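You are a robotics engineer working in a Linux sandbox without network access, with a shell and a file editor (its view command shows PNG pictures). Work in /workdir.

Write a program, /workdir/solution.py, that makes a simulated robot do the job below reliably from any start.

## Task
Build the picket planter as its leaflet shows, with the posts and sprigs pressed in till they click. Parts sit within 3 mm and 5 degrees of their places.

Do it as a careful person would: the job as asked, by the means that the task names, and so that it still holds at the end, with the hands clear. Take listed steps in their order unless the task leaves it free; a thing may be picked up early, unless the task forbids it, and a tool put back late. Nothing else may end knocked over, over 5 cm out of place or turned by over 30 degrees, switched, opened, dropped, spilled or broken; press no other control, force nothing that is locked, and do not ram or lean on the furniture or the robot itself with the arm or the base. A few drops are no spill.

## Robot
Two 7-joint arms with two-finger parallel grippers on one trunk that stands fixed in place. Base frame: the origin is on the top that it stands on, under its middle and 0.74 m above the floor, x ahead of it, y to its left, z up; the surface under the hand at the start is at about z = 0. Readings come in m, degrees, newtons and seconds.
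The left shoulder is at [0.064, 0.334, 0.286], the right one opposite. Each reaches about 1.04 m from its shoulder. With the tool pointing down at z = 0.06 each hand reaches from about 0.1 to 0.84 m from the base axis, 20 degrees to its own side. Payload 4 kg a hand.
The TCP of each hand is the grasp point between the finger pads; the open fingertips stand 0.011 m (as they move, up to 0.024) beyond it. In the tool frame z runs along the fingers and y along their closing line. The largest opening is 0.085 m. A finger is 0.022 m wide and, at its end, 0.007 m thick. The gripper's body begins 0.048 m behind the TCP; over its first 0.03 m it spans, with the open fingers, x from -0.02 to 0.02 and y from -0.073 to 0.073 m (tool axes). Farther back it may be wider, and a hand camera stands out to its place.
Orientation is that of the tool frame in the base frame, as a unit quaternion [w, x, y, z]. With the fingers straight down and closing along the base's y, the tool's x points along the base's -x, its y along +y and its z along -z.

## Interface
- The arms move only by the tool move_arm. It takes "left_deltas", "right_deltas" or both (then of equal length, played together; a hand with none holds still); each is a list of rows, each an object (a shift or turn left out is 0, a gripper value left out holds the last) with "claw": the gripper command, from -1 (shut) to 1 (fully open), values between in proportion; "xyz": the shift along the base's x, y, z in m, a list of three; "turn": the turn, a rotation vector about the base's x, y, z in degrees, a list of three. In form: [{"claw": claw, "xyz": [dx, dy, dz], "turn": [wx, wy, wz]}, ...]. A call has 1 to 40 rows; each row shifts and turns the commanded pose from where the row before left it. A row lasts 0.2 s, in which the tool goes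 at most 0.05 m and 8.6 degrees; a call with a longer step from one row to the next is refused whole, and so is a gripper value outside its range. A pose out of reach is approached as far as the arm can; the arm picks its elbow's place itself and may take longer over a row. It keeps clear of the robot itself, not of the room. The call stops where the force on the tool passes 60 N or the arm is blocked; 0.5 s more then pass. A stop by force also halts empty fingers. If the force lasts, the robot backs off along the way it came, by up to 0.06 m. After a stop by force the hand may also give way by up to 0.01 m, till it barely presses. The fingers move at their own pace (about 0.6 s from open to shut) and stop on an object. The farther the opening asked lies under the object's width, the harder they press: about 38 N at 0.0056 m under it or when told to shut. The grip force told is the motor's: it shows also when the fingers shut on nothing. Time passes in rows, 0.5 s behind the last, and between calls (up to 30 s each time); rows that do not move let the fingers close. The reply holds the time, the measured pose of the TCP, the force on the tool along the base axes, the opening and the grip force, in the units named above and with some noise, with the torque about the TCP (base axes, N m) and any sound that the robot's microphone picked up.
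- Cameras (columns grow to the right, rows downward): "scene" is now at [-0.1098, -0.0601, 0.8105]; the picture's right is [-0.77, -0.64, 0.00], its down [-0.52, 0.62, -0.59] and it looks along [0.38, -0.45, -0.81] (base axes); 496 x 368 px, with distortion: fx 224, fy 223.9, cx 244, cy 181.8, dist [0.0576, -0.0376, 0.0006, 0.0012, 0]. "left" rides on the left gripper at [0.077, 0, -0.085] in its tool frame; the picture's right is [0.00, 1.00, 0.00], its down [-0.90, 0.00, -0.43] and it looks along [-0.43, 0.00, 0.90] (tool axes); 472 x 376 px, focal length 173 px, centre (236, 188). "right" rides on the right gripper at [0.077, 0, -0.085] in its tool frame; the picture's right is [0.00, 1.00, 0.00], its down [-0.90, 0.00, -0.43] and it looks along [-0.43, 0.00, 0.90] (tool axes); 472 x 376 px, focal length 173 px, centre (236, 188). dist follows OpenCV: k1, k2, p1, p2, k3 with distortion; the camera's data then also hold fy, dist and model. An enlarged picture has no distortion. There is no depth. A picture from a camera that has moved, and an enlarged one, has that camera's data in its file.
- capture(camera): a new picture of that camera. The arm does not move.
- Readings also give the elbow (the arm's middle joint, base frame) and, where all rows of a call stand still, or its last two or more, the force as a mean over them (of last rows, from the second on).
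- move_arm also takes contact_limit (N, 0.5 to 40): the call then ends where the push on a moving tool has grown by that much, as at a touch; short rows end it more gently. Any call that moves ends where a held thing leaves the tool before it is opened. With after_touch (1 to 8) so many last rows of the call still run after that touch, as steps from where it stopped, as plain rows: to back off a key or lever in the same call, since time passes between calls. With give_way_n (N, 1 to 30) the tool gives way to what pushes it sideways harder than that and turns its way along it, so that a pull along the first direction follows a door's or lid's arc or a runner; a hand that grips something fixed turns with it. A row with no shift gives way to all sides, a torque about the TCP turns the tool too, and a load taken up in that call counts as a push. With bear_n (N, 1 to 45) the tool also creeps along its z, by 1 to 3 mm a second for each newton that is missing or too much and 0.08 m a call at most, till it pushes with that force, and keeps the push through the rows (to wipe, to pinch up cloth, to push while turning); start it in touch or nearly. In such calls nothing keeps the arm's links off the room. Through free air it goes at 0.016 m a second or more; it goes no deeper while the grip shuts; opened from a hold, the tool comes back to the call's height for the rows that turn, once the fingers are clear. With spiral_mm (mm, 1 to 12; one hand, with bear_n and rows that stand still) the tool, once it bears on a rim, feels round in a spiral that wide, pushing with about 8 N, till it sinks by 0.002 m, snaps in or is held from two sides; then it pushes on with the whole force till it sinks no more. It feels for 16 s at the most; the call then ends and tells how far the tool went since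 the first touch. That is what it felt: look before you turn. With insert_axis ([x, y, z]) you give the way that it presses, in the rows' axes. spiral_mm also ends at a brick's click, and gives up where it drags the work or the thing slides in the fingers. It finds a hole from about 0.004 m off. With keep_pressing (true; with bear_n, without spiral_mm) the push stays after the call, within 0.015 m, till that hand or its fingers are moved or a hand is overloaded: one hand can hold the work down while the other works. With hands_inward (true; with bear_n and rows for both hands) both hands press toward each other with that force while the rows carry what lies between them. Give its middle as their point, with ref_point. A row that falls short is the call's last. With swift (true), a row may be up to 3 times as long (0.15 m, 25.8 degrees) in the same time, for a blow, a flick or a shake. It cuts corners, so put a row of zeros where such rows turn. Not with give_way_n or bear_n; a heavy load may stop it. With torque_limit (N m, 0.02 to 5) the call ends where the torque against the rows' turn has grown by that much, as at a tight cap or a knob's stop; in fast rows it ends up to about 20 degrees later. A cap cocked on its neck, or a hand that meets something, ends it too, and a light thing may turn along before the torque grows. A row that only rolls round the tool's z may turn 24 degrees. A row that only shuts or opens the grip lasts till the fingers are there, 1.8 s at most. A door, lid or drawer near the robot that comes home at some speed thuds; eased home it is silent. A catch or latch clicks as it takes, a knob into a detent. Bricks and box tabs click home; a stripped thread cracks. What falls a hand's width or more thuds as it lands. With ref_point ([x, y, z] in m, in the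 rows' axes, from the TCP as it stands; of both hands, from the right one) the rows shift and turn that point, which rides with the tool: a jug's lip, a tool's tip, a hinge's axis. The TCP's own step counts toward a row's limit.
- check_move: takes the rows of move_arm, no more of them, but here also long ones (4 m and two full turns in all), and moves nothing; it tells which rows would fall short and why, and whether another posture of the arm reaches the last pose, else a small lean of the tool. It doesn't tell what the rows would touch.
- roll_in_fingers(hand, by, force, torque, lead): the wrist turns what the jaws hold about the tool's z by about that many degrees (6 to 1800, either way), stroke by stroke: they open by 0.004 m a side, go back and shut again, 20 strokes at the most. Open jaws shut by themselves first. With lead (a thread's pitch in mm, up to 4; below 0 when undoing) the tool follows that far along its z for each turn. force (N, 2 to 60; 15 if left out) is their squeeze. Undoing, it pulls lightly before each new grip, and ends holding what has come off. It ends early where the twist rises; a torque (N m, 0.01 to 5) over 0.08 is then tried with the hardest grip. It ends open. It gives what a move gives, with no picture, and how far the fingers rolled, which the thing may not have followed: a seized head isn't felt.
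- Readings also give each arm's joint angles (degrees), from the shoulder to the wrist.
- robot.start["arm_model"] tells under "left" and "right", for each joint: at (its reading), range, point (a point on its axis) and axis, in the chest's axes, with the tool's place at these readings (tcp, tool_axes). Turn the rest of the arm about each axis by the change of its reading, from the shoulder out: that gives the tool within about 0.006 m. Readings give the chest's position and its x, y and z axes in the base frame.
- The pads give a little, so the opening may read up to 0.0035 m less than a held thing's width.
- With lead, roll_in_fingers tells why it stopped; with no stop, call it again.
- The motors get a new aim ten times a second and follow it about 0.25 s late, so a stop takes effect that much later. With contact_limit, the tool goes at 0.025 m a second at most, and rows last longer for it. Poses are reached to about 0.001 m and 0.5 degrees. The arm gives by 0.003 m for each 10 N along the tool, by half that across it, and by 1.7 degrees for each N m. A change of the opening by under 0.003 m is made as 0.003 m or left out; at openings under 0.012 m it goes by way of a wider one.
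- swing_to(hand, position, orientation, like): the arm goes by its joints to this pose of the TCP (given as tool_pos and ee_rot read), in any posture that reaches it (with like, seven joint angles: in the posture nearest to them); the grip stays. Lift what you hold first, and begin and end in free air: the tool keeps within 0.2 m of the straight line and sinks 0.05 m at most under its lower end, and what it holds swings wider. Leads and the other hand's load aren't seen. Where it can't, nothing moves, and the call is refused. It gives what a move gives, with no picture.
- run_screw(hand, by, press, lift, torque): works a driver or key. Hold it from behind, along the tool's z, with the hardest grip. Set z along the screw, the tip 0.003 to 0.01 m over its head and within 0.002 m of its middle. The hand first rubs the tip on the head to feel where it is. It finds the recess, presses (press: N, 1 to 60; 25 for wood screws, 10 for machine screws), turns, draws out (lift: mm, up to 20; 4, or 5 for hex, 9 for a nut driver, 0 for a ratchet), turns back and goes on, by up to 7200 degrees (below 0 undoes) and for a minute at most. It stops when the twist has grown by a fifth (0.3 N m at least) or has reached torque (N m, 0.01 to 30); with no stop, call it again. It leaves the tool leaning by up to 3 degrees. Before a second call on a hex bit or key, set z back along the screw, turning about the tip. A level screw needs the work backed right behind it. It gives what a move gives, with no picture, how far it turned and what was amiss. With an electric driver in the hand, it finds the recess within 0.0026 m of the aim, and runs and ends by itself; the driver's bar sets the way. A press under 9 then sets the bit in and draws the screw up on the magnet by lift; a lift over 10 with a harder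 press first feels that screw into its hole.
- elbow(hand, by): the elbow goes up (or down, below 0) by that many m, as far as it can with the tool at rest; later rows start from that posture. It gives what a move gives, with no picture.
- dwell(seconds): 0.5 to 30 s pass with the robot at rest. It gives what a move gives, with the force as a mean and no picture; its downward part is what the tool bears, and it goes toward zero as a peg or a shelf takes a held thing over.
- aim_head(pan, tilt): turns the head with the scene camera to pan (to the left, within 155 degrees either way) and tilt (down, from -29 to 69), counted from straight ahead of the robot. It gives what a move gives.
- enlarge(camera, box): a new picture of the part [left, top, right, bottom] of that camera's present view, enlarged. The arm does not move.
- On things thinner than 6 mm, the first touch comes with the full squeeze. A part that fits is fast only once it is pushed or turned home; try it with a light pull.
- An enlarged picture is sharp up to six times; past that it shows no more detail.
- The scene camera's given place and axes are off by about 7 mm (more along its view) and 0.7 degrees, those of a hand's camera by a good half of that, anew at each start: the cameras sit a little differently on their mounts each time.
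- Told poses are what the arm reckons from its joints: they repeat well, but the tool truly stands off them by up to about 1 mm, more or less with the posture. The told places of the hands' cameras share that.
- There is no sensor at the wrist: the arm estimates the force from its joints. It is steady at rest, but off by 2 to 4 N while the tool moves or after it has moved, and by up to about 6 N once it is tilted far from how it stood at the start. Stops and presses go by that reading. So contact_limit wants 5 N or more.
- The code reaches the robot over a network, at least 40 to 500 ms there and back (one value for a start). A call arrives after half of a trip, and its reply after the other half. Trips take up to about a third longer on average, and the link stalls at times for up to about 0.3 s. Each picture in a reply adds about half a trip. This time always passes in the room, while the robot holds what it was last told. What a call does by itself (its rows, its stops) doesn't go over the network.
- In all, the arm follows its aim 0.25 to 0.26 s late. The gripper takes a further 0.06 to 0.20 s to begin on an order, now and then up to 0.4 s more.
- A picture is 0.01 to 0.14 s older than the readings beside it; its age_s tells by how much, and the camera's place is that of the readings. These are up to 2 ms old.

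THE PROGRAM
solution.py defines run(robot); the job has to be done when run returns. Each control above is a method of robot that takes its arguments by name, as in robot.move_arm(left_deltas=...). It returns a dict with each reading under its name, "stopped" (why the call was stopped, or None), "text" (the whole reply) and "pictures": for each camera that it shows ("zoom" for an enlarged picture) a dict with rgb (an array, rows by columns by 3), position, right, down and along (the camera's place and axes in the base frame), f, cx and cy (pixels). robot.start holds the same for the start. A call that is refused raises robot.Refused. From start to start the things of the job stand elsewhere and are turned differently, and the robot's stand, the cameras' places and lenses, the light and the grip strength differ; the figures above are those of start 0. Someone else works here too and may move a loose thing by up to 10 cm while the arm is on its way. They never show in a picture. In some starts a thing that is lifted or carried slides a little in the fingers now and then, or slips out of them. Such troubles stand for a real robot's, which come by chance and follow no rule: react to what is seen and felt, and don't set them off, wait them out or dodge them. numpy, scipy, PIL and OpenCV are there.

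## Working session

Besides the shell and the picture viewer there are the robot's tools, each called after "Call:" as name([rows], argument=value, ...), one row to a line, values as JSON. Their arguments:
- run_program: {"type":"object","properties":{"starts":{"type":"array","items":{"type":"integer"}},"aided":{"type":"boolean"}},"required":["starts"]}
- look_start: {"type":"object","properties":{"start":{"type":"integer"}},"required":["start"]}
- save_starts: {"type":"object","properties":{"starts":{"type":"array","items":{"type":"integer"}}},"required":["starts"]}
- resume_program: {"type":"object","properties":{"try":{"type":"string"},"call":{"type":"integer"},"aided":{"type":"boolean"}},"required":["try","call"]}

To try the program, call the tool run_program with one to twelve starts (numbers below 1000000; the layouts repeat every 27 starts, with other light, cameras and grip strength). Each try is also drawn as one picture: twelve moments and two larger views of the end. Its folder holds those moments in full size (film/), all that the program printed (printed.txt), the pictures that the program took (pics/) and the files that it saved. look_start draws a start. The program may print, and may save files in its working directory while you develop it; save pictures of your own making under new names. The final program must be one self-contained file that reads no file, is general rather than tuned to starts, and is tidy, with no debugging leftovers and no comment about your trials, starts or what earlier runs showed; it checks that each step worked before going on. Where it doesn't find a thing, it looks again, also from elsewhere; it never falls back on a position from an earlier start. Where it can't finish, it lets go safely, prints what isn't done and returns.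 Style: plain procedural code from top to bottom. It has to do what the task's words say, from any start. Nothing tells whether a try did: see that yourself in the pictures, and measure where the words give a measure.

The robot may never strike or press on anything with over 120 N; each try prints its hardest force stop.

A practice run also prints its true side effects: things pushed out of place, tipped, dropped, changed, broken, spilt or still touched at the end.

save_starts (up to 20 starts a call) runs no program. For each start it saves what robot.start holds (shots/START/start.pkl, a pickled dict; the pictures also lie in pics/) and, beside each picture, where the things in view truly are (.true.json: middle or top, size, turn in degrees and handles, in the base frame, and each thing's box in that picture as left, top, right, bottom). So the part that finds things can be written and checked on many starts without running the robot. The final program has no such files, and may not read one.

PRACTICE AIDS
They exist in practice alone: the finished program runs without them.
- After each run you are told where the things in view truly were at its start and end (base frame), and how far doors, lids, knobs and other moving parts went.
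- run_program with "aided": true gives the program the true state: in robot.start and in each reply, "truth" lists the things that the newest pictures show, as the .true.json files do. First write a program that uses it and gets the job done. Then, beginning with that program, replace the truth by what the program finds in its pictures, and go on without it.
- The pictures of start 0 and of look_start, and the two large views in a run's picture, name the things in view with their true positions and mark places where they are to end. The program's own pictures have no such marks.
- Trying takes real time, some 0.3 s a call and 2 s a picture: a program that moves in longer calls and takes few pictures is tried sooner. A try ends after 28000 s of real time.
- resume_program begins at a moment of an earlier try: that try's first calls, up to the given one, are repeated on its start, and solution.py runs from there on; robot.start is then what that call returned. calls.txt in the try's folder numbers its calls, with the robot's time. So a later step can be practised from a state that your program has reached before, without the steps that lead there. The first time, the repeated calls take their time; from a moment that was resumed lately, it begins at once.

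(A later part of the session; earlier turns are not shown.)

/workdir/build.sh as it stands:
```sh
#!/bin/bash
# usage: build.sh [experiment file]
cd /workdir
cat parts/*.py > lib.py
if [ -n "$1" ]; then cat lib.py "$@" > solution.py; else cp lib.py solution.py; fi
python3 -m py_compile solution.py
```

```bash
cd /workdir && cat parts/60_plan.py parts/70_hold.py parts/72_take.py parts/74_set.py; cat exp/dev.py exp/e10.py
```

```text
# ---------------------------------------------------------------- planning grasps
# A grasp holds the tool's pose in the part's frame. Only "final" grasps can put a part into the planter.

def grasp_at(pinch, rot, width, depth, cost, zone, final=False, margin=0.012):
    """Fingers that close to `width` round the pinch point, their tips `depth` beyond it."""
    tool = pose(np.subtract(pinch, (fingertip(width) - depth) * rot[:, 2]), rot)
    return {"tool": tool, "pinch": np.array(pinch), "width": width, "open": width + margin, "cost": cost, "zone": zone, "final": final}


def leaning(lean, sideways=0):
    """The tool's axes when it points at the part's foot, leaning about its closing line."""
    return turn(Y, lean) @ DOWN @ turn(X, sideways)


def lean_cost(lean):
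    return (lean / 45) ** 2 + 0.4 * (lean > 0)


def sprig_grasps(kind):
    head, width, depth = SPRIG_LEAVES[kind] + HEAD, 0.031, 0.007
    if kind == "blossom":
        head, width, depth = head + 0.005, 0.029, 0.009
    grasps = []
    for lean, sideways in [(a, 0) for a in range(-120, 121, 12)] + [(a, b) for a in range(-36, 1, 12) for b in (-12, 12)]:
        rot, sine, final = leaning(lean, sideways), np.sin(np.radians(lean)), -48 <= lean <= 0
        cost = 0.7 * lean_cost(lean) + abs(sideways) / 30 if final else 0.2
        grasps.append(grasp_at(head * Z + 0.004 * sine * rot[:, 0], rot, width, depth + 0.003 * abs(sine), cost, "top", final, 0.014))
    for height in sorted({0.048, SPRIG_LEAVES[kind] - 0.021}):
        for lean in (75, 90, 105, 120, 135, 150):
            grasps += [grasp_at(height * Z, leaning(side * lean), 0.006, 0.008, abs(lean - 95) / 150, "low", margin=0.02) for side in (-1, 1)]
    return grasps


def post_grasps():
    grasps = [grasp_at(0.085 * Z, leaning(lean), 0.018, 0.016, lean_cost(lean), "top", True, 0.01) for lean in range(-40, 31, 10)]
    for lean in (60, 75, 90, 105, 120):
        grasps += [grasp_at(height * Z, leaning(side * angle), 0.018, 0.007, abs(lean - 90) / 100, zone)
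                   for side in (-1, 1) for height, zone, angle in ((0.082, "top", lean - 15), (0.03, "low", lean + 15))]
    return grasps


def panel_grasps():
    grasps = [grasp_at((x * np.sign(lean), 0, 0.061), leaning(lean), 0.008, 0.011, lean_cost(lean) + 8 * x, "top", True, 0.012)
              for lean in range(-40, 31, 10) for x in ((0, 0.02, 0.036) if abs(lean) > 15 else (0,))]
    grasps += [grasp_at((0, 0, 0.012), leaning(lean), 0.008, 0.01, 0.1, "low") for lean in (150, 180, 210)]
    for lean in (-25, -12, 0, 12, 25):
        for roll in (0, 180):
            rot = turn(X, lean) @ np.column_stack([Z, X, Y]) @ turn(Z, roll)
            grasps += [grasp_at((0, 0, height), rot, 0.025, 0.0022 - abs(lean) / 9000, 0.1 + abs(lean) / 25, "flat", margin=0.007) for height in (0.036, 0.082)]
    return grasps


def hand_balls(width):
    return np.vstack([WRIST_BALLS, finger_balls(width)])


def clear_of_part(kind, grasp):
    """Whether the open hand stays off the part; the panel's solids don't show the gaps between its pickets."""
    return grasp["zone"] == "flat" or gaps(place_balls(grasp["tool"], hand_balls(grasp["open"])), MODELS[kind]["solids"]).min() > 0.001


GRASPS = {kind: [grasp for grasp in grasps if clear_of_part(kind, grasp)] for kind, grasps in
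          {"post": post_grasps(), "panel": panel_grasps(), **{kind: sprig_grasps(kind) for kind in SPRIG_LEAVES}}.items()}


def backed(tool, distance):
    return shifted(tool, -distance * tool[:3, 2])


def turns_of(kind):
    return np.array([turned(Z, angle) for angle in MODELS[kind]["turns"]])


def parked_solids(job, hand):
    return arm_solids(job["arms"][hand], PARKED[hand], rough_finger_balls(FULL_OPENING))


def best_option(job, hand, tools, width, way_of, solids, costs=0.0, least_gap=0.001):
    """Among the tool poses, the cheapest at which the fingers have room and the arm can go the way that belongs to it."""
    arm = job["arms"][hand]
    span = np.linalg.norm(tools[:, :3, 3] - 0.3095 * tools[:, :3, 2] - arm["points"][1], axis=1)
    stations = np.stack([tools @ pose(-back * Z) for back in (0, 0.015, 0.04)], 1)
    room = gaps(place_balls(stations, hand_balls(width)), solids + column(arm), 0.01).min((1, 2))
    costs = costs + 0.7 * (1 - room / 0.01) ** 2 + 0.2 * np.abs(span - 0.47) / 0.25
    best = None
    for k in [k for k in np.argsort(costs) if room[k] > least_gap and 0.23 < span[k] < 0.74][:8]:
        if best is not None and costs[k] > best["cost"] - 0.15:
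            break
        way = way_of(tools[k])
        joints, merit = rate_postures(arm, way, solids + parked_solids(job, OTHER[hand]))
        if len(joints) and (best is None or costs[k] + 0.8 * (1 - merit[0]) < best["cost"]):
            best = {"hand": hand, "tool": tools[k], "way": way, "cost": costs[k] + 0.8 * (1 - merit[0]), "turn": k}
    return best


def is_upright(part):
    return part["frame"][2, 2] > 0.95


def lift_for(part):
    return 0.11 if part["kind"] in ("post", "panel") else 0.06 if is_upright(part) else 0.09


def pick_option(job, hand, part, grasp, solids):
    tools = part["frame"] @ turns_of(part["kind"]) @ grasp["tool"]
    option = best_option(job, hand, tools, grasp["open"], lambda tool: [backed(tool, 0.07), tool, shifted(tool, lift_for(part) * Z)],
                         solids, 2.5 * tools[:, 2, 1] ** 2)
    return option and dict(option, grasp=grasp)


def hover_shift(job, place):
    """From a part's place to where it is held while the camera looks."""
    kind, frame = PLACES[place]
    if kind in ("post", "panel"):
        return (0.06 if kind == "post" else 0.108) * Z
    return 0.1 * Z + 0.35 * job["base"][:3, :3] @ (frame[:3, 3] * [1, 1, 0])


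def place_option(job, hand, place, grasp, solids, grip=None):
    kind, frame = PLACES[place]
    tools = job["base"] @ frame @ turns_of(kind) @ (grasp["tool"] if grip is None else inverse(grip))
    option = best_option(job, hand, tools, grasp["open"] - 0.005,
                         lambda tool: [shifted(tool, hover_shift(job, place)), shifted(tool, -0.008 * Z), backed(tool, 0.05)], solids)
    return option and dict(option, grasp=grasp)


def hand_gaps(kind, tool, width, grasp):
    """For each turn of the part, the room between a hand that holds it and one that comes for the grasp."""
    holder = place_balls(tool, hand_balls(width + 0.012))
    comer = place_balls(np.stack([turns_of(kind) @ backed(grasp["tool"], back) for back in (0, 0.03)], 1), hand_balls(grasp["open"]))
    comer = comer.reshape(len(comer), -1, 4)
    return np.array([(cdist(balls[:, :3], holder[:, :3]) - balls[:, 3:] - holder[:, 3]).min() for balls in comer])


def can_pass(kind, held, grasp):
    return held["zone"] != grasp["zone"] and hand_gaps(kind, held["tool"], held["width"], grasp).max() > 0.006


def passes_between(kind, start, end):
    """The hands and grasps by which a part gets from one option's hold to another's; None if there is no such chain."""
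    if start["hand"] != end["hand"]:
        return [end] if can_pass(kind, start["grasp"], end["grasp"]) else None
    if start["grasp"] is end["grasp"]:
        return []
    for middle in sorted(GRASPS[kind], key=lambda grasp: grasp["cost"]):
        if can_pass(kind, start["grasp"], middle) and can_pass(kind, middle, end["grasp"]):
            return [{"hand": OTHER[start["hand"]], "grasp": middle}, end]
    return None


def best_route(kind, starts, ends):
    """The cheapest way from one of the holds in `starts` to one in `ends`, as (cost, start, passes, end), or None."""
    routes = []
    for start, end in itertools.product(starts, ends):
        same_hand, same_grasp = start["hand"] == end["hand"], start["grasp"] is end["grasp"]
        extra = 0 if same_hand and same_grasp else (1.8 if same_hand else 1.1) + min(start["grasp"]["cost"], 0.25)
        routes.append((start["cost"] + end["cost"] + end["grasp"]["cost"] + extra, start, end))
    for cost, start, end in sorted(routes, key=lambda route: route[0])[:60]:
        passes = passes_between(kind, start, end)
        if passes is not None:
            return cost, start, passes, end
    return None


def pick_options(job, part):
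    solids = obstacles(job, part)
    grasps = [grasp for grasp in GRASPS[part["kind"]] if grasp["zone"] == "top" or not is_upright(part)]
    return [option for hand in HANDS for grasp in grasps if (option := pick_option(job, hand, part, grasp, solids))]


def place_options(job, place, spared=None):
    solids = obstacles(job, spared)
    grasps = [grasp for grasp in GRASPS[PLACES[place][0]] if grasp["final"]]
    return [option for hand in HANDS for grasp in grasps if (option := place_option(job, hand, place, grasp, solids))]


def plan_pass(job, giver, grasp):
    """A meeting in free air at which the other hand can take the held part with this grasp: the postures of both arms."""
    taker, held, rng = OTHER[giver], job["held"][giver], job["rng"]
    room = hand_gaps(held["kind"], inverse(held["grip"]), held["grasp"]["width"], grasp)
    turns = turns_of(held["kind"])[room > min(0.02, room.max() - 0.002)]
    count = 6000
    frames = np.tile(np.eye(4), (count, 1, 1))
    frames[:, :3, :3] = Rotation.random(count, rng).as_matrix()
    middle = np.clip(job["edge"] + 0.35, -0.22, 0)
    places = rng.uniform((0.3, middle - 0.08, 0.22), (0.45, middle + 0.08, 0.4), (count, 3))
    frames[:, :3, 3] = places - frames[:, :3, :3] @ MODELS[held["kind"]]["middle"]
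    tools = {giver: frames @ inverse(held["grip"]), taker: frames @ turns[rng.integers(len(turns), size=count)] @ grasp["tool"]}
    wrists = {hand: tool[:, :3, 3] - 0.33 * tool[:, :3, 2] for hand, tool in tools.items()}
    costs = places[:, 2] + np.maximum(0, 0.4 - (wrists["left"] - wrists["right"])[:, 1]) * 3
    for hand, wrist in wrists.items():
        span = np.linalg.norm(wrist - job["arms"][hand]["points"][1], axis=1)
        costs += (np.maximum(0, np.abs(span - 0.46) - 0.1) + np.maximum(0, 0.33 - wrist[:, 2]) + np.maximum(0, job["edge"] + 0.12 - wrist[:, 1])) * 6
    costs += np.degrees(Rotation.from_matrix(tools[giver][:, :3, :3] @ tool_pose(job, giver)[:3, :3].T).magnitude()) / 900
    solids, meetings = obstacles(job), []
    for k in np.argsort(costs)[:80]:
        give, take = tools[giver][k], tools[taker][k]
        give_joints, give_merit = rate_postures(job["arms"][giver], [give, backed(give, 0.07)], solids + parked_solids(job, taker), carried_balls(job, giver))
        if len(give_joints):
            best = np.argmin(np.abs(give_joints - joint_angles(job, giver)).sum(1) / 1500 - give_merit)
            giving = arm_solids(job["arms"][giver], give_joints[best], rough_finger_balls(held["grasp"]["open"]))
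            take_joints, take_merit = rate_postures(job["arms"][taker], [backed(take, 0.07), take], solids + giving)
            if len(take_joints):
                meetings.append((costs[k] - give_merit[best] - take_merit[0], give_joints[best], inverse(frames[k]) @ take))
        if len(meetings) == 8:
            break
    if not meetings:
        raise Trouble(f"the hands found no place to pass the {held['kind']}")
    return min(meetings, key=lambda meeting: meeting[0])[1:]


# ---------------------------------------------------------------- looking at what a hand holds

def holding_hand(job):
    return next((hand for hand in HANDS if job["held"][hand]), None)


def held_frame(job, hand):
    return tool_pose(job, hand) @ job["held"][hand]["grip"]


def extent(kind, frame):
    return carry(frame, MODELS[kind]["balls"][:, :3])


def following(kind, before, after):
    """The move that takes a part from one frame to another by the least turn that its symmetry allows."""
    if kind in SPRIG_LEAVES:
        return pose(after[:3, 3], axes_along(after[:3, 2], before[:3, 0])) @ inverse(before)
    return max(after @ turns_of(kind) @ inverse(before), key=np.trace)


def measure_grip(job, hand, views, slack=1.0):
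    """Fits the held part to the views; gives the share of its edges that fit. Mostly it can turn about the closing line."""
    held, tool, frame = job["held"][hand], tool_pose(job, hand), held_frame(job, hand)
    pinch = carry(inverse(frame), carry(tool, (fingertip(held["grasp"]["width"]) - 0.01) * Z))
    basis = pose(carry(frame, pinch * [held["kind"] == "panel", 0, 1]), axes_along(frame[:3, 2], np.cross(tool[:3, 1], frame[:3, 2])))
    frame, share = fit_part(views, held["kind"], frame, slack * np.array([4, 3, 4, 3, 5, 3]), basis, int(600 * slack ** 2))
    if share > GOOD_FIT:
        held["grip"] = inverse(tool) @ frame
    return share


def check_grip(job, hand, views=None):
    """Looks at how the part sits in the fingers now."""
    kind = job["held"][hand]["kind"]
    if opening(job, hand) < 0.4 * job["held"][hand]["grasp"]["width"]:
        raise Trouble(f"the {kind} has slipped out")
    views = views or [close_up(job, hand, extent(kind, held_frame(job, hand)), 0.03)]
    if measure_grip(job, hand, views) < 0.55 and measure_grip(job, hand, views, 3) <= GOOD_FIT:
        raise Trouble(f"the {kind} is not as it was in the fingers")


# ---------------------------------------------------------------- picking up, passing over and laying down

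def refit(part, views, reach=10):
    """Fits a loose part to new views near where it was; tells whether it was found there."""
    kind, frame = part["kind"], part["frame"]
    if kind in SPRIG_LEAVES:
        if not is_upright(part) and reach > 5:
            across = axes_along(frame[:3, 2], Z)
            start = pose(frame[:3, 3], across)
            frame = following(kind, frame, climb(lambda tried: lying_score(views, kind, tried), start, (1, reach, reach, reach, 0, 0), MODELS[kind]["middle"])[0]) @ frame
        frame, share = fit_sprig(views, kind, frame, (5, 5, 4, 3, 3))
    else:
        frame, share = fit_shape(MODELS[kind]["shape"], frame, views, (reach, reach, 1.5, 1.5, 1.5, reach * 0.6), pose(carry(frame, MODELS[kind]["middle"])))
    if share > GOOD_FIT:
        part["frame"] = frame
    return share > GOOD_FIT


def study(job, hand, part):
    """Looks closely at a part that lies, a little from its side, and at its neighbours. Gives the view."""
    kind, middle = part["kind"], carry(part["frame"], MODELS[part["kind"]]["middle"])
    side = axes_along(Z, part["frame"][:3, 2])[:, 1]
    side = side * np.sign(side @ ((0.3, job["edge"] + 0.6, 0) - middle))
    park(job, OTHER[hand])
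    swing(job, hand, [joints for _, joints in outlooks(job, hand, extent(kind, part["frame"]), 0.22, toward=Z + 0.55 * side)[:5]])
    view = close_up(job, hand, extent(kind, part["frame"]), 0.04)
    if not refit(part, [view], 14):
        raise Trouble(f"the {kind} is not where it was")
    return view


def reach_in(job, hand, tool):
    """Brings the open fingers round a part, gently."""
    travel(job, hand, backed(tool, 0.035))
    glide(job, hand, tool, 0.002, contact_limit=7)
    if np.linalg.norm(tool_pose(job, hand)[:3, 3] - tool[:3, 3]) > 0.004:
        glide(job, hand, backed(tool, 0.07))
        raise Trouble("the fingers met something on their way to the part")


def take_hold(job, hand, kind, frame, grasp):
    set_fingers(job, hand, 0)
    if not 0.5 * grasp["width"] < opening(job, hand) < grasp["width"] + 0.005:
        set_fingers(job, hand, grasp["open"])
        glide(job, hand, backed(job["aim"][hand], 0.07))
        raise Trouble(f"the fingers did not shut on the {kind}")
    grip = inverse(tool_pose(job, hand)) @ frame
    job["held"][hand] = {"kind": kind, "grasp": grasp, "grip": shifted(grip, -carry(grip, grasp["pinch"]) * Y)}


def let_go(job, hand, back=0.07):
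    """Opens the fingers a little and draws them back along their length."""
    set_fingers(job, hand, job["held"][hand]["grasp"]["open"] - 0.003)
    job["held"][hand] = None
    glide(job, hand, backed(job["aim"][hand], back), 0.015)


def pick_up(job, part, option, views):
    hand, grasp, kind, before = option["hand"], option["grasp"], part["kind"], part["frame"]
    park(job, OTHER[hand])
    set_fingers(job, hand, grasp["open"])
    job["failed"].append(option["tool"])
    go_to(job, hand, option["way"], obstacles(job, part) + other_arm(job, hand))
    view = close_up(job, hand, extent(kind, before), 0.035)
    if not refit(part, views + [view], 5 if views else 10) or fit_share(kind, part["frame"], view) < GOOD_FIT:
        job["failed"].pop()
        raise Trouble(f"the {kind} is not where it was")
    tool = following(kind, before, part["frame"]) @ option["tool"]
    reach_in(job, hand, tool)
    take_hold(job, hand, kind, part["frame"], grasp)
    job["loose"] = [other for other in job["loose"] if other is not part]
    travel(job, hand, shifted(tool, 0.02 * Z), 0.005)
    travel(job, hand, shifted(tool, lift_for(part) * Z))
    check_grip(job, hand)
    job["failed"].pop()


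def pass_over(job, giver, grasp):
    """The other hand takes the held part over, with this grasp."""
    taker, kind = OTHER[giver], job["held"][giver]["kind"]
    joints, hold = plan_pass(job, giver, grasp)
    park(job, taker)
    swing(job, giver, [joints])
    check_grip(job, giver)
    before = held_frame(job, giver)
    tool = following(kind, hold[0], before) @ hold[1]
    set_fingers(job, taker, grasp["open"])
    go_to(job, taker, [backed(tool, 0.07), tool])
    check_grip(job, giver, [close_up(job, hand, extent(kind, before), 0.03) for hand in HANDS])
    frame = held_frame(job, giver)
    reach_in(job, taker, following(kind, before, frame) @ tool)
    take_hold(job, taker, kind, frame, grasp)
    let_go(job, giver)
    park(job, giver)
    check_grip(job, taker)


def lay_down(job, hand):
    """Lays the held part on a free spot of the table."""
    kind, option = job["held"][hand]["kind"], rest_option(job, hand)
    park(job, OTHER[hand])
    go_to(job, hand, option["way"])
    before = held_frame(job, hand)
    check_grip(job, hand)
    tool = following(kind, held_frame(job, hand), before) @ option["tool"]
    travel(job, hand, shifted(tool, 0.025 * Z))
    glide(job, hand, tool, 0.002, contact_limit=6)
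    job["loose"].append({"kind": kind, "frame": held_frame(job, hand)})
    let_go(job, hand)


# ---------------------------------------------------------------- setting parts in

ENTRY = {"post": POST_PEG, "panel": 0.084, **dict.fromkeys(SPRIG_LEAVES, SPRIG_PEG)}


def aim_part(job, hand, place):
    """Sees the held part and the planter in one picture; gives the tool pose at which the part is home."""
    kind, frame = PLACES[place]
    scene = np.vstack([extent(kind, held_frame(job, hand)), patch(carry(job["base"], frame[:3, 3] * [0.6, 0.6, 0] + 0.04 * Z), 0.07)])
    view = close_up(job, hand, scene)
    check_grip(job, hand, [view])
    hiders = placed_pieces(held_frame(job, hand), MODELS[kind]["shape"]["pieces"])
    base, share = fit_shape(planter_shape(job), job["base"], [view], (5, 5, 1, 0.2, 0.2, 2), hiders=hiders, tries=500)
    if share < 0.4:
        raise Trouble("the planter is not where it was")
    job["base"] = levelled(base)
    return following(kind, held_frame(job, hand), base @ frame) @ tool_pose(job, hand)


def press(job, hand):
    """Pushes straight down, harder step by step, till the part clicks, slides in the fingers or the push is at its limit."""
    along = tool_pose(job, hand)[:3, 2]
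    idle, height = force(job, hand)[2], tool_pose(job, hand)[2, 3]
    for _ in range(14):
        if job["clicked"] or force(job, hand)[2] - idle > 44 or tool_pose(job, hand)[2, 3] < height - 0.006:
            break
        if glide(job, hand, shifted(job["aim"][hand], -0.0008 * (Z + along * along[2])), 0.001)["stopped"]:
            break
    glide(job, hand, tool_pose(job, hand))


def hover(job, hand, place):
    """Brings the held part over its place. Gives the tool pose at which it is home."""
    held = job["held"][hand]
    park(job, OTHER[hand])
    for _ in range(3):
        option = place_option(job, hand, place, held["grasp"], obstacles(job), held["grip"])
        if option is None:
            break
        go_to(job, hand, option["way"])
        home = aim_part(job, hand, place)
        if np.all(np.abs(pose_error(home, option["tool"])) < in_steps((7, 7, 7, 4, 4, 4))):
            return home
    raise Trouble(f"the {held['kind']} can't be set in as it is held")


def lower_in(job, hand, place, home):
    """Lowers the part into its place; where it lands on a rim, lifts it, looks again and tries a little aside."""
    kind, aside = PLACES[place][0], np.zeros(3)
    above = (ENTRY[kind] + 0.006) * Z
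    travel(job, hand, shifted(home, max(hover_shift(job, place)[2], above[2]) * Z), 0.015)
    for attempt in range(7):
        travel(job, hand, shifted(home, above), 0.01, contact_limit=8)
        home = aim_part(job, hand, place)
        travel(job, hand, shifted(home, aside + above - 0.002 * Z))
        if kind == "panel":
            glide(job, hand, shifted(home, aside + 0.012 * Z), 0.002, contact_limit=9)
        if kind != "panel" or tool_pose(job, hand)[2, 3] < home[2, 3] + 0.014:
            glide(job, hand, shifted(home, aside - 0.004 * Z), 0.001, contact_limit=7)
        left = tool_pose(job, hand)[2, 3] - home[2, 3]
        if left < 0.006:
            return
        line = unit(held_frame(job, hand)[:3, 3] - camera_frame(job, hand, tool_pose(job, hand))[:3, 3])
        glide(job, hand, shifted(home, aside + above), 0.01)
        aside = 0.0012 * (1 + attempt // 3) * turn(Z, 120 * attempt) @ X * (attempt > 0)
        if kind in SPRIG_LEAVES:
            aside += np.clip(left - SPRIG_PEG, -0.005, 0.005) * line / line[2] * [1, 1, 0]
    raise Trouble(f"the {kind} did not go in")


def press_from_above(job, hand, place):
    """Presses a part home with the tips of the shut fingers."""
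    option = press_option(job, hand, place)
    set_fingers(job, hand, 0)
    go_to(job, hand, option["way"])
    glide(job, hand, option["way"][-1], 0.001, contact_limit=7)
    if PLACES[place][0] != "panel":
        press(job, hand)
    glide(job, hand, option["way"][0], 0.015)


def set_in(job, hand, place):
    home = hover(job, hand, place)
    job["clicked"] = False
    lower_in(job, hand, place, home)
    if PLACES[place][0] != "panel":
        press(job, hand)
    job["built"].append(place)
    let_go(job, hand, 0.06)
    if PLACES[place][0] != "panel" and not job["clicked"]:
        press_from_above(job, hand, place)


# ======== development harness
import pickle, time, os, sys
np.set_printoptions(precision=4, suppress=True, linewidth=200)
class Spy:
    def __init__(s, robot, calls=0):
        s.r = robot; s.calls = calls; s.start = robot.start; s.Refused = robot.Refused; s.truth = robot.start.get('truth', []); s.verbose = False
    def __getattr__(s, k):
        f = getattr(s.r, k)
        def g(**a):
            s.calls += 1
            r = f(**a)
            s.last = r
            if r.get('pictures') and 'truth' in r: s.truth = r['truth']
            snd = r.get('heard')
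            if r.get('stopped') or snd: print('   #%d %s t=%.0f stopped=%s %s' % (s.calls, k, r.get('time', 0), r.get('stopped'), snd))
            return r
        return g
def snapshot(job, tag=''):
    name = 'job_%d.pkl' % job['robot'].calls
    pickle.dump({k: v for k, v in job.items() if k != 'robot'}, open(name, 'wb')); print('== snapshot', name, tag)
def restore(robot, path):
    job = pickle.load(open(path, 'rb')); job['robot'] = Spy(robot, int(path.split('_')[-1][:-4])); return job
def state(job, h):
    r = job['readings']; return '%s %s op %.4f gf %.0f F %s M %s' % (h, r[h+'_tool_pos'], r[h+'_opening'], r[h+'_grasp_force'], r[h+'_contact_force'], r[h+'_moment'])
def keep(view, name):
    pickle.dump({k: v for k, v in view.items() if k not in ('colours', 'slopes', 'edge_distance')}, open(name + '.pkl', 'wb'))
def fr(F):
    return '%s %s' % ((F[:3, 3] * 1000).round(1), Rotation.from_matrix(F[:3, :3]).as_euler('ZYX', degrees=True).round(1))

JOB = {}
def truth_of(kind, F):
    c = carry(F, [0, 0, {'tall': .0985, 'short': .0795, 'blossom': .0825, 'post': .0525, 'panel': .049}[kind]])
    T = [t for t in JOB['job']['robot'].truth if kind in t['name']]
    if not T: return ''
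    t = min(T, key=lambda t: np.linalg.norm(c - t['centre']))
    return 'err %s tilt %s/%.0f' % ((1000 * (c - t['centre'])).round(1), t['tilt'], angle_between(F[:3, 2], Z))
def trace():
    g = globals()
    def wrap(name, after):
        f = g[name]
        def w(*a, **k):
            t = time.time(); r = f(*a, **k); after(r, time.time() - t, *a, **k); return r
        g[name] = w
    def a_close(v, dt, job, hand, *a, **k):
        JOB['job'] = job; keep(v, 'v%d' % job['robot'].calls)
    wrap('close_up', a_close)
    wrap('refit', lambda r, dt, part, views, *a, **k: print('  refit #%d' % JOB['job']['robot'].calls, part['kind'], fr(part['frame']), 'share %.2f' % r, truth_of(part['kind'], part['frame'])))
    mg = g['measure_grip']
    def measure(job, hand, views, spread):
        g0 = job['held'][hand]['grip']; r = mg(job, hand, views, spread); h = job['held'][hand]
        print('  grip #%d' % job['robot'].calls, fr(inverse(g0) @ h['grip']), 'share %.2f op %.4f' % (r, opening(job, hand)), truth_of(h['kind'], held_frame(job, hand)))
        return r
    g['measure_grip'] = measure
    wrap('aim_part', lambda r, dt, job, hand, place: print('  aim', fr(job['base']), 'to go', ((r - tool_pose(job, hand))[:3, 3] * 1000).round(1), rotation_between(tool_pose(job, hand)[:3, :3], r[:3, :3]).round(1)))
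def lean_of(g): return int(round(np.degrees(np.arctan2(-g['tool'][0,2],-g['tool'][2,2]))))
def opt(o): return '%s%s%d'%(o['hand'][0].upper(),o['grasp']['zone'][0],lean_of(o['grasp']))
def step(job, place):
    kind = PLACES[place][0]; t = time.time()
    ends = place_options(job, place)
    routes = [(best_route(kind, pick_options(job, p), ends), p) for p in job['loose'] if p['kind'] == kind]
    (cost, start, passes, end), part = min([r for r in routes if r[0]], key=lambda r: r[0][0])
    print('PLACE', place, kind, opt(start), [opt(p) for p in passes], '%.1f' % cost, 'plan %.0fs' % (time.time() - t))
    pick_up(job, part, start); hand = start['hand']
    for p in passes:
        snapshot(job); pass_over(job, hand, p['grasp']); hand = p['hand']
    snapshot(job)
    set_in(job, hand, place); snapshot(job, 'done %d %.0fs' % (place, time.time() - t))
def run(robot):
    trace()
    job = restore(robot, '/workdir/runs/015_start0/job_30.pkl')
    for place in range(15): step(job, place)
```

```bash
cd /workdir && ls runs runs/019_start0 | head -120; ls v; cat t_plan.py t_none.py; cat show.py sheet.py; cat shots/0/pics/000_scene.true.json | head -c 2500
```

```text
runs:
002_start1
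004_start0
005_start0
006_start0
007_start0
008_start0
009_start0
010_start0
011_start0
011_start13
012_start0
013_start0
013_start1
013_start2
013_start3
014_start13
014_start19
014_start21
014_start23
014_start26
014_start6
014_start7
014_start9
015_start0
016_start0
017_start0
018_start0
019_start0
020_start0
021_start23

runs/019_start0:
calls.txt
film
film.png
job_115.pkl
job_129.pkl
job_143.pkl
job_153.pkl
job_164.pkl
job_175.pkl
job_188.pkl
job_200.pkl
job_211.pkl
job_221.pkl
job_232.pkl
job_242.pkl
job_255.pkl
job_268.pkl
job_301.pkl
job_42.pkl
job_57.pkl
job_68.pkl
job_84.pkl
job_98.pkl
pics
printed.txt
solution.py
v103.pkl
v106.pkl
v123.pkl
v129.pkl
v132.pkl
v135.pkl
v147.pkl
v153.pkl
v156.pkl
v159.pkl
v169.pkl
v175.pkl
v180.pkl
v183.pkl
v194.pkl
v200.pkl
v203.pkl
v206.pkl
v215.pkl
v221.pkl
v224.pkl
v227.pkl
v236.pkl
v242.pkl
v246.pkl
v247.pkl
v253.pkl
v258.pkl
v261.pkl
v295.pkl
v301.pkl
v316.pkl
v319.pkl
v36.pkl
v42.pkl
v45.pkl
v48.pkl
v62.pkl
v68.pkl
v71.pkl
v74.pkl
v92.pkl
v98.pkl
D0.pkl
D1.pkl
D13.pkl
D19.pkl
D2.pkl
D21.pkl
D23.pkl
D26.pkl
D3.pkl
D6.pkl
D7.pkl
D9.pkl
E0.pkl
a.png
b.png
m0.png
m1.png
m2.png
p1.txt
p2.txt
from lib import *
import pickle,sys,time
print({k:len(v) for k,v in GRASPS.items()})
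def lean(g): return int(round(np.degrees(np.arctan2(-g['tool'][0,2],-g['tool'][2,2]))))
def load(s):
    D=pickle.load(open(f'v/D{s}.pkl','rb')); job=D['job']; st=pickle.load(open(f'shots/{s}/start.pkl','rb'))
    job.update(edge=job['edge_fine'],readings=dict(st),held={h:None for h in HANDS},rng=np.random.default_rng(0),built=[])
    job['arms']={h:read_arm(st['arm_model'][h],np.array([0,0,0.2858])) for h in HANDS}
    job['border']=job['rack'][1,3]+0.105
    job['loose']=[{'kind':k,'frame':job['rack']@F} for k,F in SLOTS]+[{'kind':k,'frame':F} for k,F in D['sprigs']]
    return job
def show(o): return '%s%s%d'%(o['hand'][0].upper(),o['grasp']['zone'][0],lean(o['grasp']))
if __name__=='__main__':
  for s in (sys.argv[1:] or (0,1,2,3,6,7,9,13,19,21,23,26)):
    job=load(s); out=[]; t=time.time()
    for place,(kind,F) in enumerate(PLACES):
        ends=place_options(job,place)
        parts=[p for p in job['loose'] if p['kind']==kind]
        part=parts[-1] if kind in('post','panel') else parts[0]
        starts=pick_options(job,part)
        r=best_route(kind,starts,ends)
        if r is None: out.append('%s NONE(%d,%d)'%(kind[:2],len(starts),len(ends)))
        else: out.append('%s %s>%s%s %.1f'%(kind[:2],show(r[1]),''.join(show(p)+'>' for p in r[2][:-1]),show(r[3]) if r[2] else '',r[0]))
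        job['loose']=[p for p in job['loose'] if p is not part]; job['built'].append(place)
    print(s,' | '.join(out),'t %.0f'%(time.time()-t),flush=True)
from t_plan import *
from sheet import sheet
ims=[]
for s in (0,2,3,6,19,26):
    job=load(s); job['built']=list(range(8)); job['loose']=job['loose'][8:]
    for part in job['loose']:
        o=pick_options(job,part)
        if len(o)>9: continue
        k=part['kind']; F=part['frame']; solids=obstacles(job,part); res=[]
        for g in GRASPS[k]:
            tools=F@turns_of(k)@g['tool']
            st=np.stack([tools @ pose(-back * Z) for back in (0, 0.015, 0.04)], 1)
            room=gaps(place_balls(st,hand_balls(g['open'])),solids+column(job['arms']['right']),0.01).min((1,2))
            res.append((round(room.max()*1000,1),g['zone'],lean(g),round(float(tools[room.argmax(),2,1]),2)))
        print(s,k,'tip',F[:3,3].round(3),'head',carry(F,[0,0,SPRIG_LEAVES[k]+HEAD]).round(3),'edge %.3f'%job['edge'],[show(x) for x in o],[tuple(map(lambda v: float(v) if not isinstance(v,str) else v,r)) for r in sorted(res)[::-1][:4]])
        D=pickle.load(open(f'v/D{s}.pkl','rb')); c=carry(F,[0,0,0.09])
        v=max(D['survey'],key=lambda v:lookup(v,patch(c,0.1))[2].sum()-np.linalg.norm(v['frame'][:2,3]-c[:2]))
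        im=sample(v['rgb'],project(v,table_grid(c[0]-np.arange(-188,188)*0.0009,c[1]-np.arange(-236,236)*0.0009,0.02)))[:,:,::-1].copy()
        cv2.putText(im,f'{s} {k} {len(o)}',(5,20),0,0.7,(255,255,0),2); ims.append(im)
sheet(ims,'v/a.png',4,0.9)
import sys,pickle,cv2,numpy as np
from sheet import sheet
d=sys.argv[1]; ims=[]
for n in sys.argv[4:]:
    v=pickle.load(open(f'{d}/{n}.pkl','rb')); im=(255*(v['rgb'][:,:,::-1]/255.)**0.8).astype('u1'); cv2.putText(im,n,(3,14),0,0.5,(255,255,0),1); ims.append(im)
sheet(ims,'v/a.png',int(sys.argv[2]),float(sys.argv[3]))
import cv2,numpy as np,sys
def sheet(files,out,cols=3,scale=1.0,label=True):
    ims=[]
    for x in files:
        im=cv2.imread(x) if isinstance(x,str) else x
        im=cv2.resize(im,(int(472*scale),int(376*scale)),interpolation=cv2.INTER_CUBIC if scale>=1 else cv2.INTER_AREA)
        if label and isinstance(x,str): cv2.putText(im,x.split('/')[-1][:-4],(3,14),0,0.45,(255,255,0),1)
        ims.append(im)
    while len(ims)%cols: ims.append(np.zeros_like(ims[0]))
    cv2.imwrite(out,np.vstack([np.hstack(ims[i:i+cols]) for i in range(0,len(ims),cols)]))
if __name__=='__main__':
    sheet(sys.argv[4:],sys.argv[1],int(sys.argv[2]),float(sys.argv[3]))
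{"time_s": 0.0, "things": [{"name": "planter base", "centre": [0.22, -0.368, 0.026], "size": [0.168, 0.168, 0.052], "yaw": -88.0, "tilt": 0, "foot_top_z": [0.0, 0.052], "box": [202, 181, 245, 234]}, {"name": "fence panel", "centre": [0.177, -0.16, 0.053], "size": [0.133, 0.008, 0.098], "yaw": -92.0, "tilt": 0, "foot_top_z": [0.004, 0.102], "box": [182, 232, 215, 267]}, {"name": "fence panel", "centre": [0.227, -0.162, 0.053], "size": [0.133, 0.008, 0.098], "yaw": -92.0, "tilt": 0, "foot_top_z": [0.004, 0.102], "box": [172, 222, 206, 258]}, {"name": "fence panel", "centre": [0.277, -0.163, 0.053], "size": [0.133, 0.008, 0.098], "yaw": -92.0, "tilt": 0, "foot_top_z": [0.004, 0.102], "box": [163, 214, 197, 248]}, {"name": "fence panel", "centre": [0.327, -0.165, 0.053], "size": [0.133, 0.008, 0.098], "yaw": -92.0, "tilt": 0, "foot_top_z": [0.004, 0.102], "box": [154, 206, 189, 239]}, {"name": "corner post", "centre": [0.124, -0.095, 0.058], "size": [0.018, 0.018, 0.103], "yaw": -92.0, "tilt": 0, "foot_top_z": [0.006, 0.109], "box": [188, 266, 201, 281]}, {"name": "corner post", "centre": [0.122, -0.137, 0.058], "size": [0.018, 0.018, 0.103], "yaw": -92.0, "tilt": 0, "foot_top_z": [0.006, 0.109], "box": [199, 256, 211, 271]}, {"name": "corner post", "centre": [0.121, -0.179, 0.058], "size": [0.018, 0.018, 0.103], "yaw": -92.0, "tilt": 0, "foot_top_z": [0.006, 0.109], "box": [209, 245, 219, 261]}, {"name": "corner post", "centre": [0.12, -0.221, 0.058], "size": [0.018, 0.018, 0.103], "yaw": -92.0, "tilt": 0, "foot_top_z": [0.006, 0.109], "box": [219, 236, 228, 251]}, {"name": "tall mandarin sprig", "centre": [0.426, -0.255, 0.017], "size": [0.052, 0.052, 0.197], "yaw": 169.0, "tilt": 82, "foot_top_z": [-0.031, 0.066], "box": [150, 189, 199, 207]}, {"name": "blossom sprig", "centre":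 [0.24, -0.643, 0.018], "size": [0.052, 0.052, 0.165], "yaw": 85.0, "tilt": 82, "foot_top_z": [-0.029, 0.065], "box": [266, 155, 279, 173]}, {"name": "blossom sprig", "centre": [0.035, -0.521, 0.018], "size": [0.052, 0.052, 0.165], "yaw": -148.0, "tilt": 82, "foot_top_z": [-0.029, 0.065], "box": [284, 190, 297, 225]}, {"name": "short mandarin sprig", "centre": [0.373, -0.368, 0.025], "size": [0.052, 0.052, 0.159], "yaw": -14.0, "tilt": 91, "foot_top_z": [-0.01, 0.061], "box": [188, 172, 221, 194]}, {"name": "short mandarin sprig", "centre": [0.374, -0.663, 0.025], "size": [0.052, 0.052, 0.159], "yaw": 57.0, "tilt": 91, "foot_top_z": [-0.01, 0.061]}, {"name": "short mandarin sprig", "
```

View /workdir/start0/pics/000_scene.png

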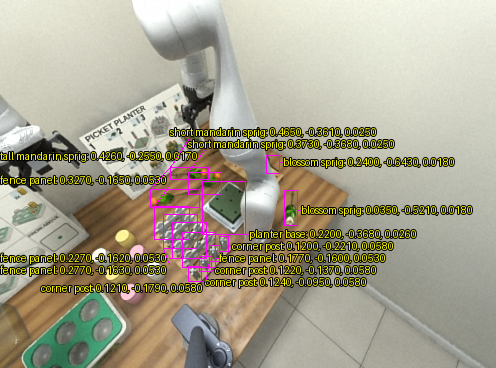

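```bash
cd /workdir && ./build.sh && time python3 t_none.py
```

```text
{'post': 28, 'panel': 41, 'tall': 53, 'blossom': 53, 'short': 41}
0 blossom tip [ 0.159 -0.63   0.005] head [ 0.31  -0.655  0.031] edge -0.735 [] [(0.6, 'top', 120.0, -0.25), (0.6, 'top', -120.0, 0.25), (-4.1, 'top', -36.0, 0.1), (-4.7, 'top', 108.0, 0.0)]
2 short tip [ 0.11  -0.735  0.022] head [ 0.187 -0.613  0.025] edge -0.883 ['Rl-75', 'Rl75', 'Rl-90', 'Rl90', 'Rl-105', 'Rl105', 'Rl-120', 'Rl120'] [(10.0, 'low', 120.0, -0.0), (10.0, 'low', 105.0, -0.0), (10.0, 'low', 90.0, 0.26), (10.0, 'low', -75.0, 0.0)]
3 blossom tip [ 0.14  -0.498  0.007] head [ 0.13  -0.65   0.032] edge -0.686 ['Rt-120', 'Rt-108', 'Rt120', 'Rl-75', 'Rl75', 'Rl-75', 'Rl75', 'Rl-90', 'Rl90'] [(10.0, 'top', 120.0, 0.25), (10.0, 'top', -108.0, 0.01), (10.0, 'top', -120.0, 0.01), (7.9, 'low', 75.0, -0.01)]
3 short tip [ 0.303 -0.626  0.01 ] head [ 0.442 -0.661  0.029] edge -0.686 ['Rl-75', 'Rl75', 'Rl-90', 'Rl90', 'Rl-105', 'Rl105', 'Rl-120', 'Rl120'] [(4.9, 'low', 120.0, -0.01), (4.0, 'low', 75.0, 0.25), (4.0, 'low', -75.0, -0.25), (3.9, 'low', 90.0, 0.25)]
3 short tip [ 0.575 -0.591  0.021] head [ 0.433 -0.616  0.033] edge -0.686 ['Rt-120', 'Rt120', 'Rl-75', 'Rl75', 'Rl-90', 'Rl90', 'Rl-105', 'Rl105'] [(10.0, 'low', 105.0, 0.05), (10.0, 'low', 90.0, 0.05), (10.0, 'low', 75.0, 0.05), (10.0, 'low', -75.0, -0.05)]
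6 short tip [ 0.109 -0.418  0.026] head [ 0.252 -0.394  0.027] edge -0.484 [] [(-3.1, 'top', -36.0, 0.39), (-5.7, 'top', 108.0, -0.01), (-5.7, 'top', -108.0, 0.01), (-6.1, 'top', 60.0, -0.27)]
6 blossom tip [ 0.155 -0.244  0.001] head [ 0.137 -0.393  0.039] edge -0.484 ['Ll-75', 'Ll75', 'Ll-105', 'Ll105', 'Ll-75', 'Ll75', 'Ll90', 'Ll-105'] [(4.8, 'low', 105.0, -0.01), (4.6, 'low', -105.0, 0.01), (3.9, 'low', -90.0, 0.01), (2.5, 'low', 90.0, 0.24)]
6 short tip [ 0.305 -0.459  0.027] head [ 0.16  -0.45   0.024] edge -0.484 ['Rl-120', 'Rl120', 'Rl-135', 'Rl135'] [(4.9, 'low', 120.0, -0.48), (4.9, 'low', -120.0, 0.48), (4.7, 'low', 135.0, -0.48), (4.7, 'low', -135.0, 0.48)]
19 blossom tip [ 0.091 -0.43   0.043] head [ 0.235 -0.486  0.028] edge -0.737 [] [(-8.0, 'low', 120.0, -0.96), (-8.0, 'low', 105.0, -0.96), (-8.0, 'low', -105.0, 0.96), (-8.0, 'low', -120.0, 0.96)]
19 short tip [-0.008 -0.444  0.001] head [ 0.128 -0.405  0.033] edge -0.737 [] [(2.4, 'low', -90.0, 0.03), (0.9, 'low', 105.0, -0.03), (0.9, 'low', -105.0, 0.03), (-0.2, 'low', 120.0, -0.03)]
26 tall tip [ 0.479 -0.608  0.005] head [ 0.31  -0.672  0.033] edge -0.684 [] [(-1.7, 'low', 75.0, -0.49), (-1.7, 'low', -75.0, 0.49), (-1.8, 'low', 90.0, -0.49), (-1.8, 'low', -90.0, 0.49)]
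26 short tip [ 0.534 -0.59   0.026] head [ 0.414 -0.673  0.024] edge -0.684 ['Rl-75', 'Rl75', 'Rl-90', 'Rl90', 'Rl-105', 'Rl105', 'Rl-120', 'Rl120'] [(10.0, 'low', 120.0, 0.26), (10.0, 'low', 105.0, -0.0), (10.0, 'low', -105.0, 0.0), (10.0, 'low', -120.0, 0.0)]
26 blossom tip [ 0.213 -0.63   0.006] head [ 0.061 -0.658  0.022] edge -0.684 [] [(0.8, 'top', 84.0, -0.5), (0.8, 'top', -84.0, 0.5), (0.3, 'top', 96.0, -0.5), (0.3, 'top', -96.0, 0.5)]
real	0m38.427s
user	0m38.396s
sys	0m0.140s
```

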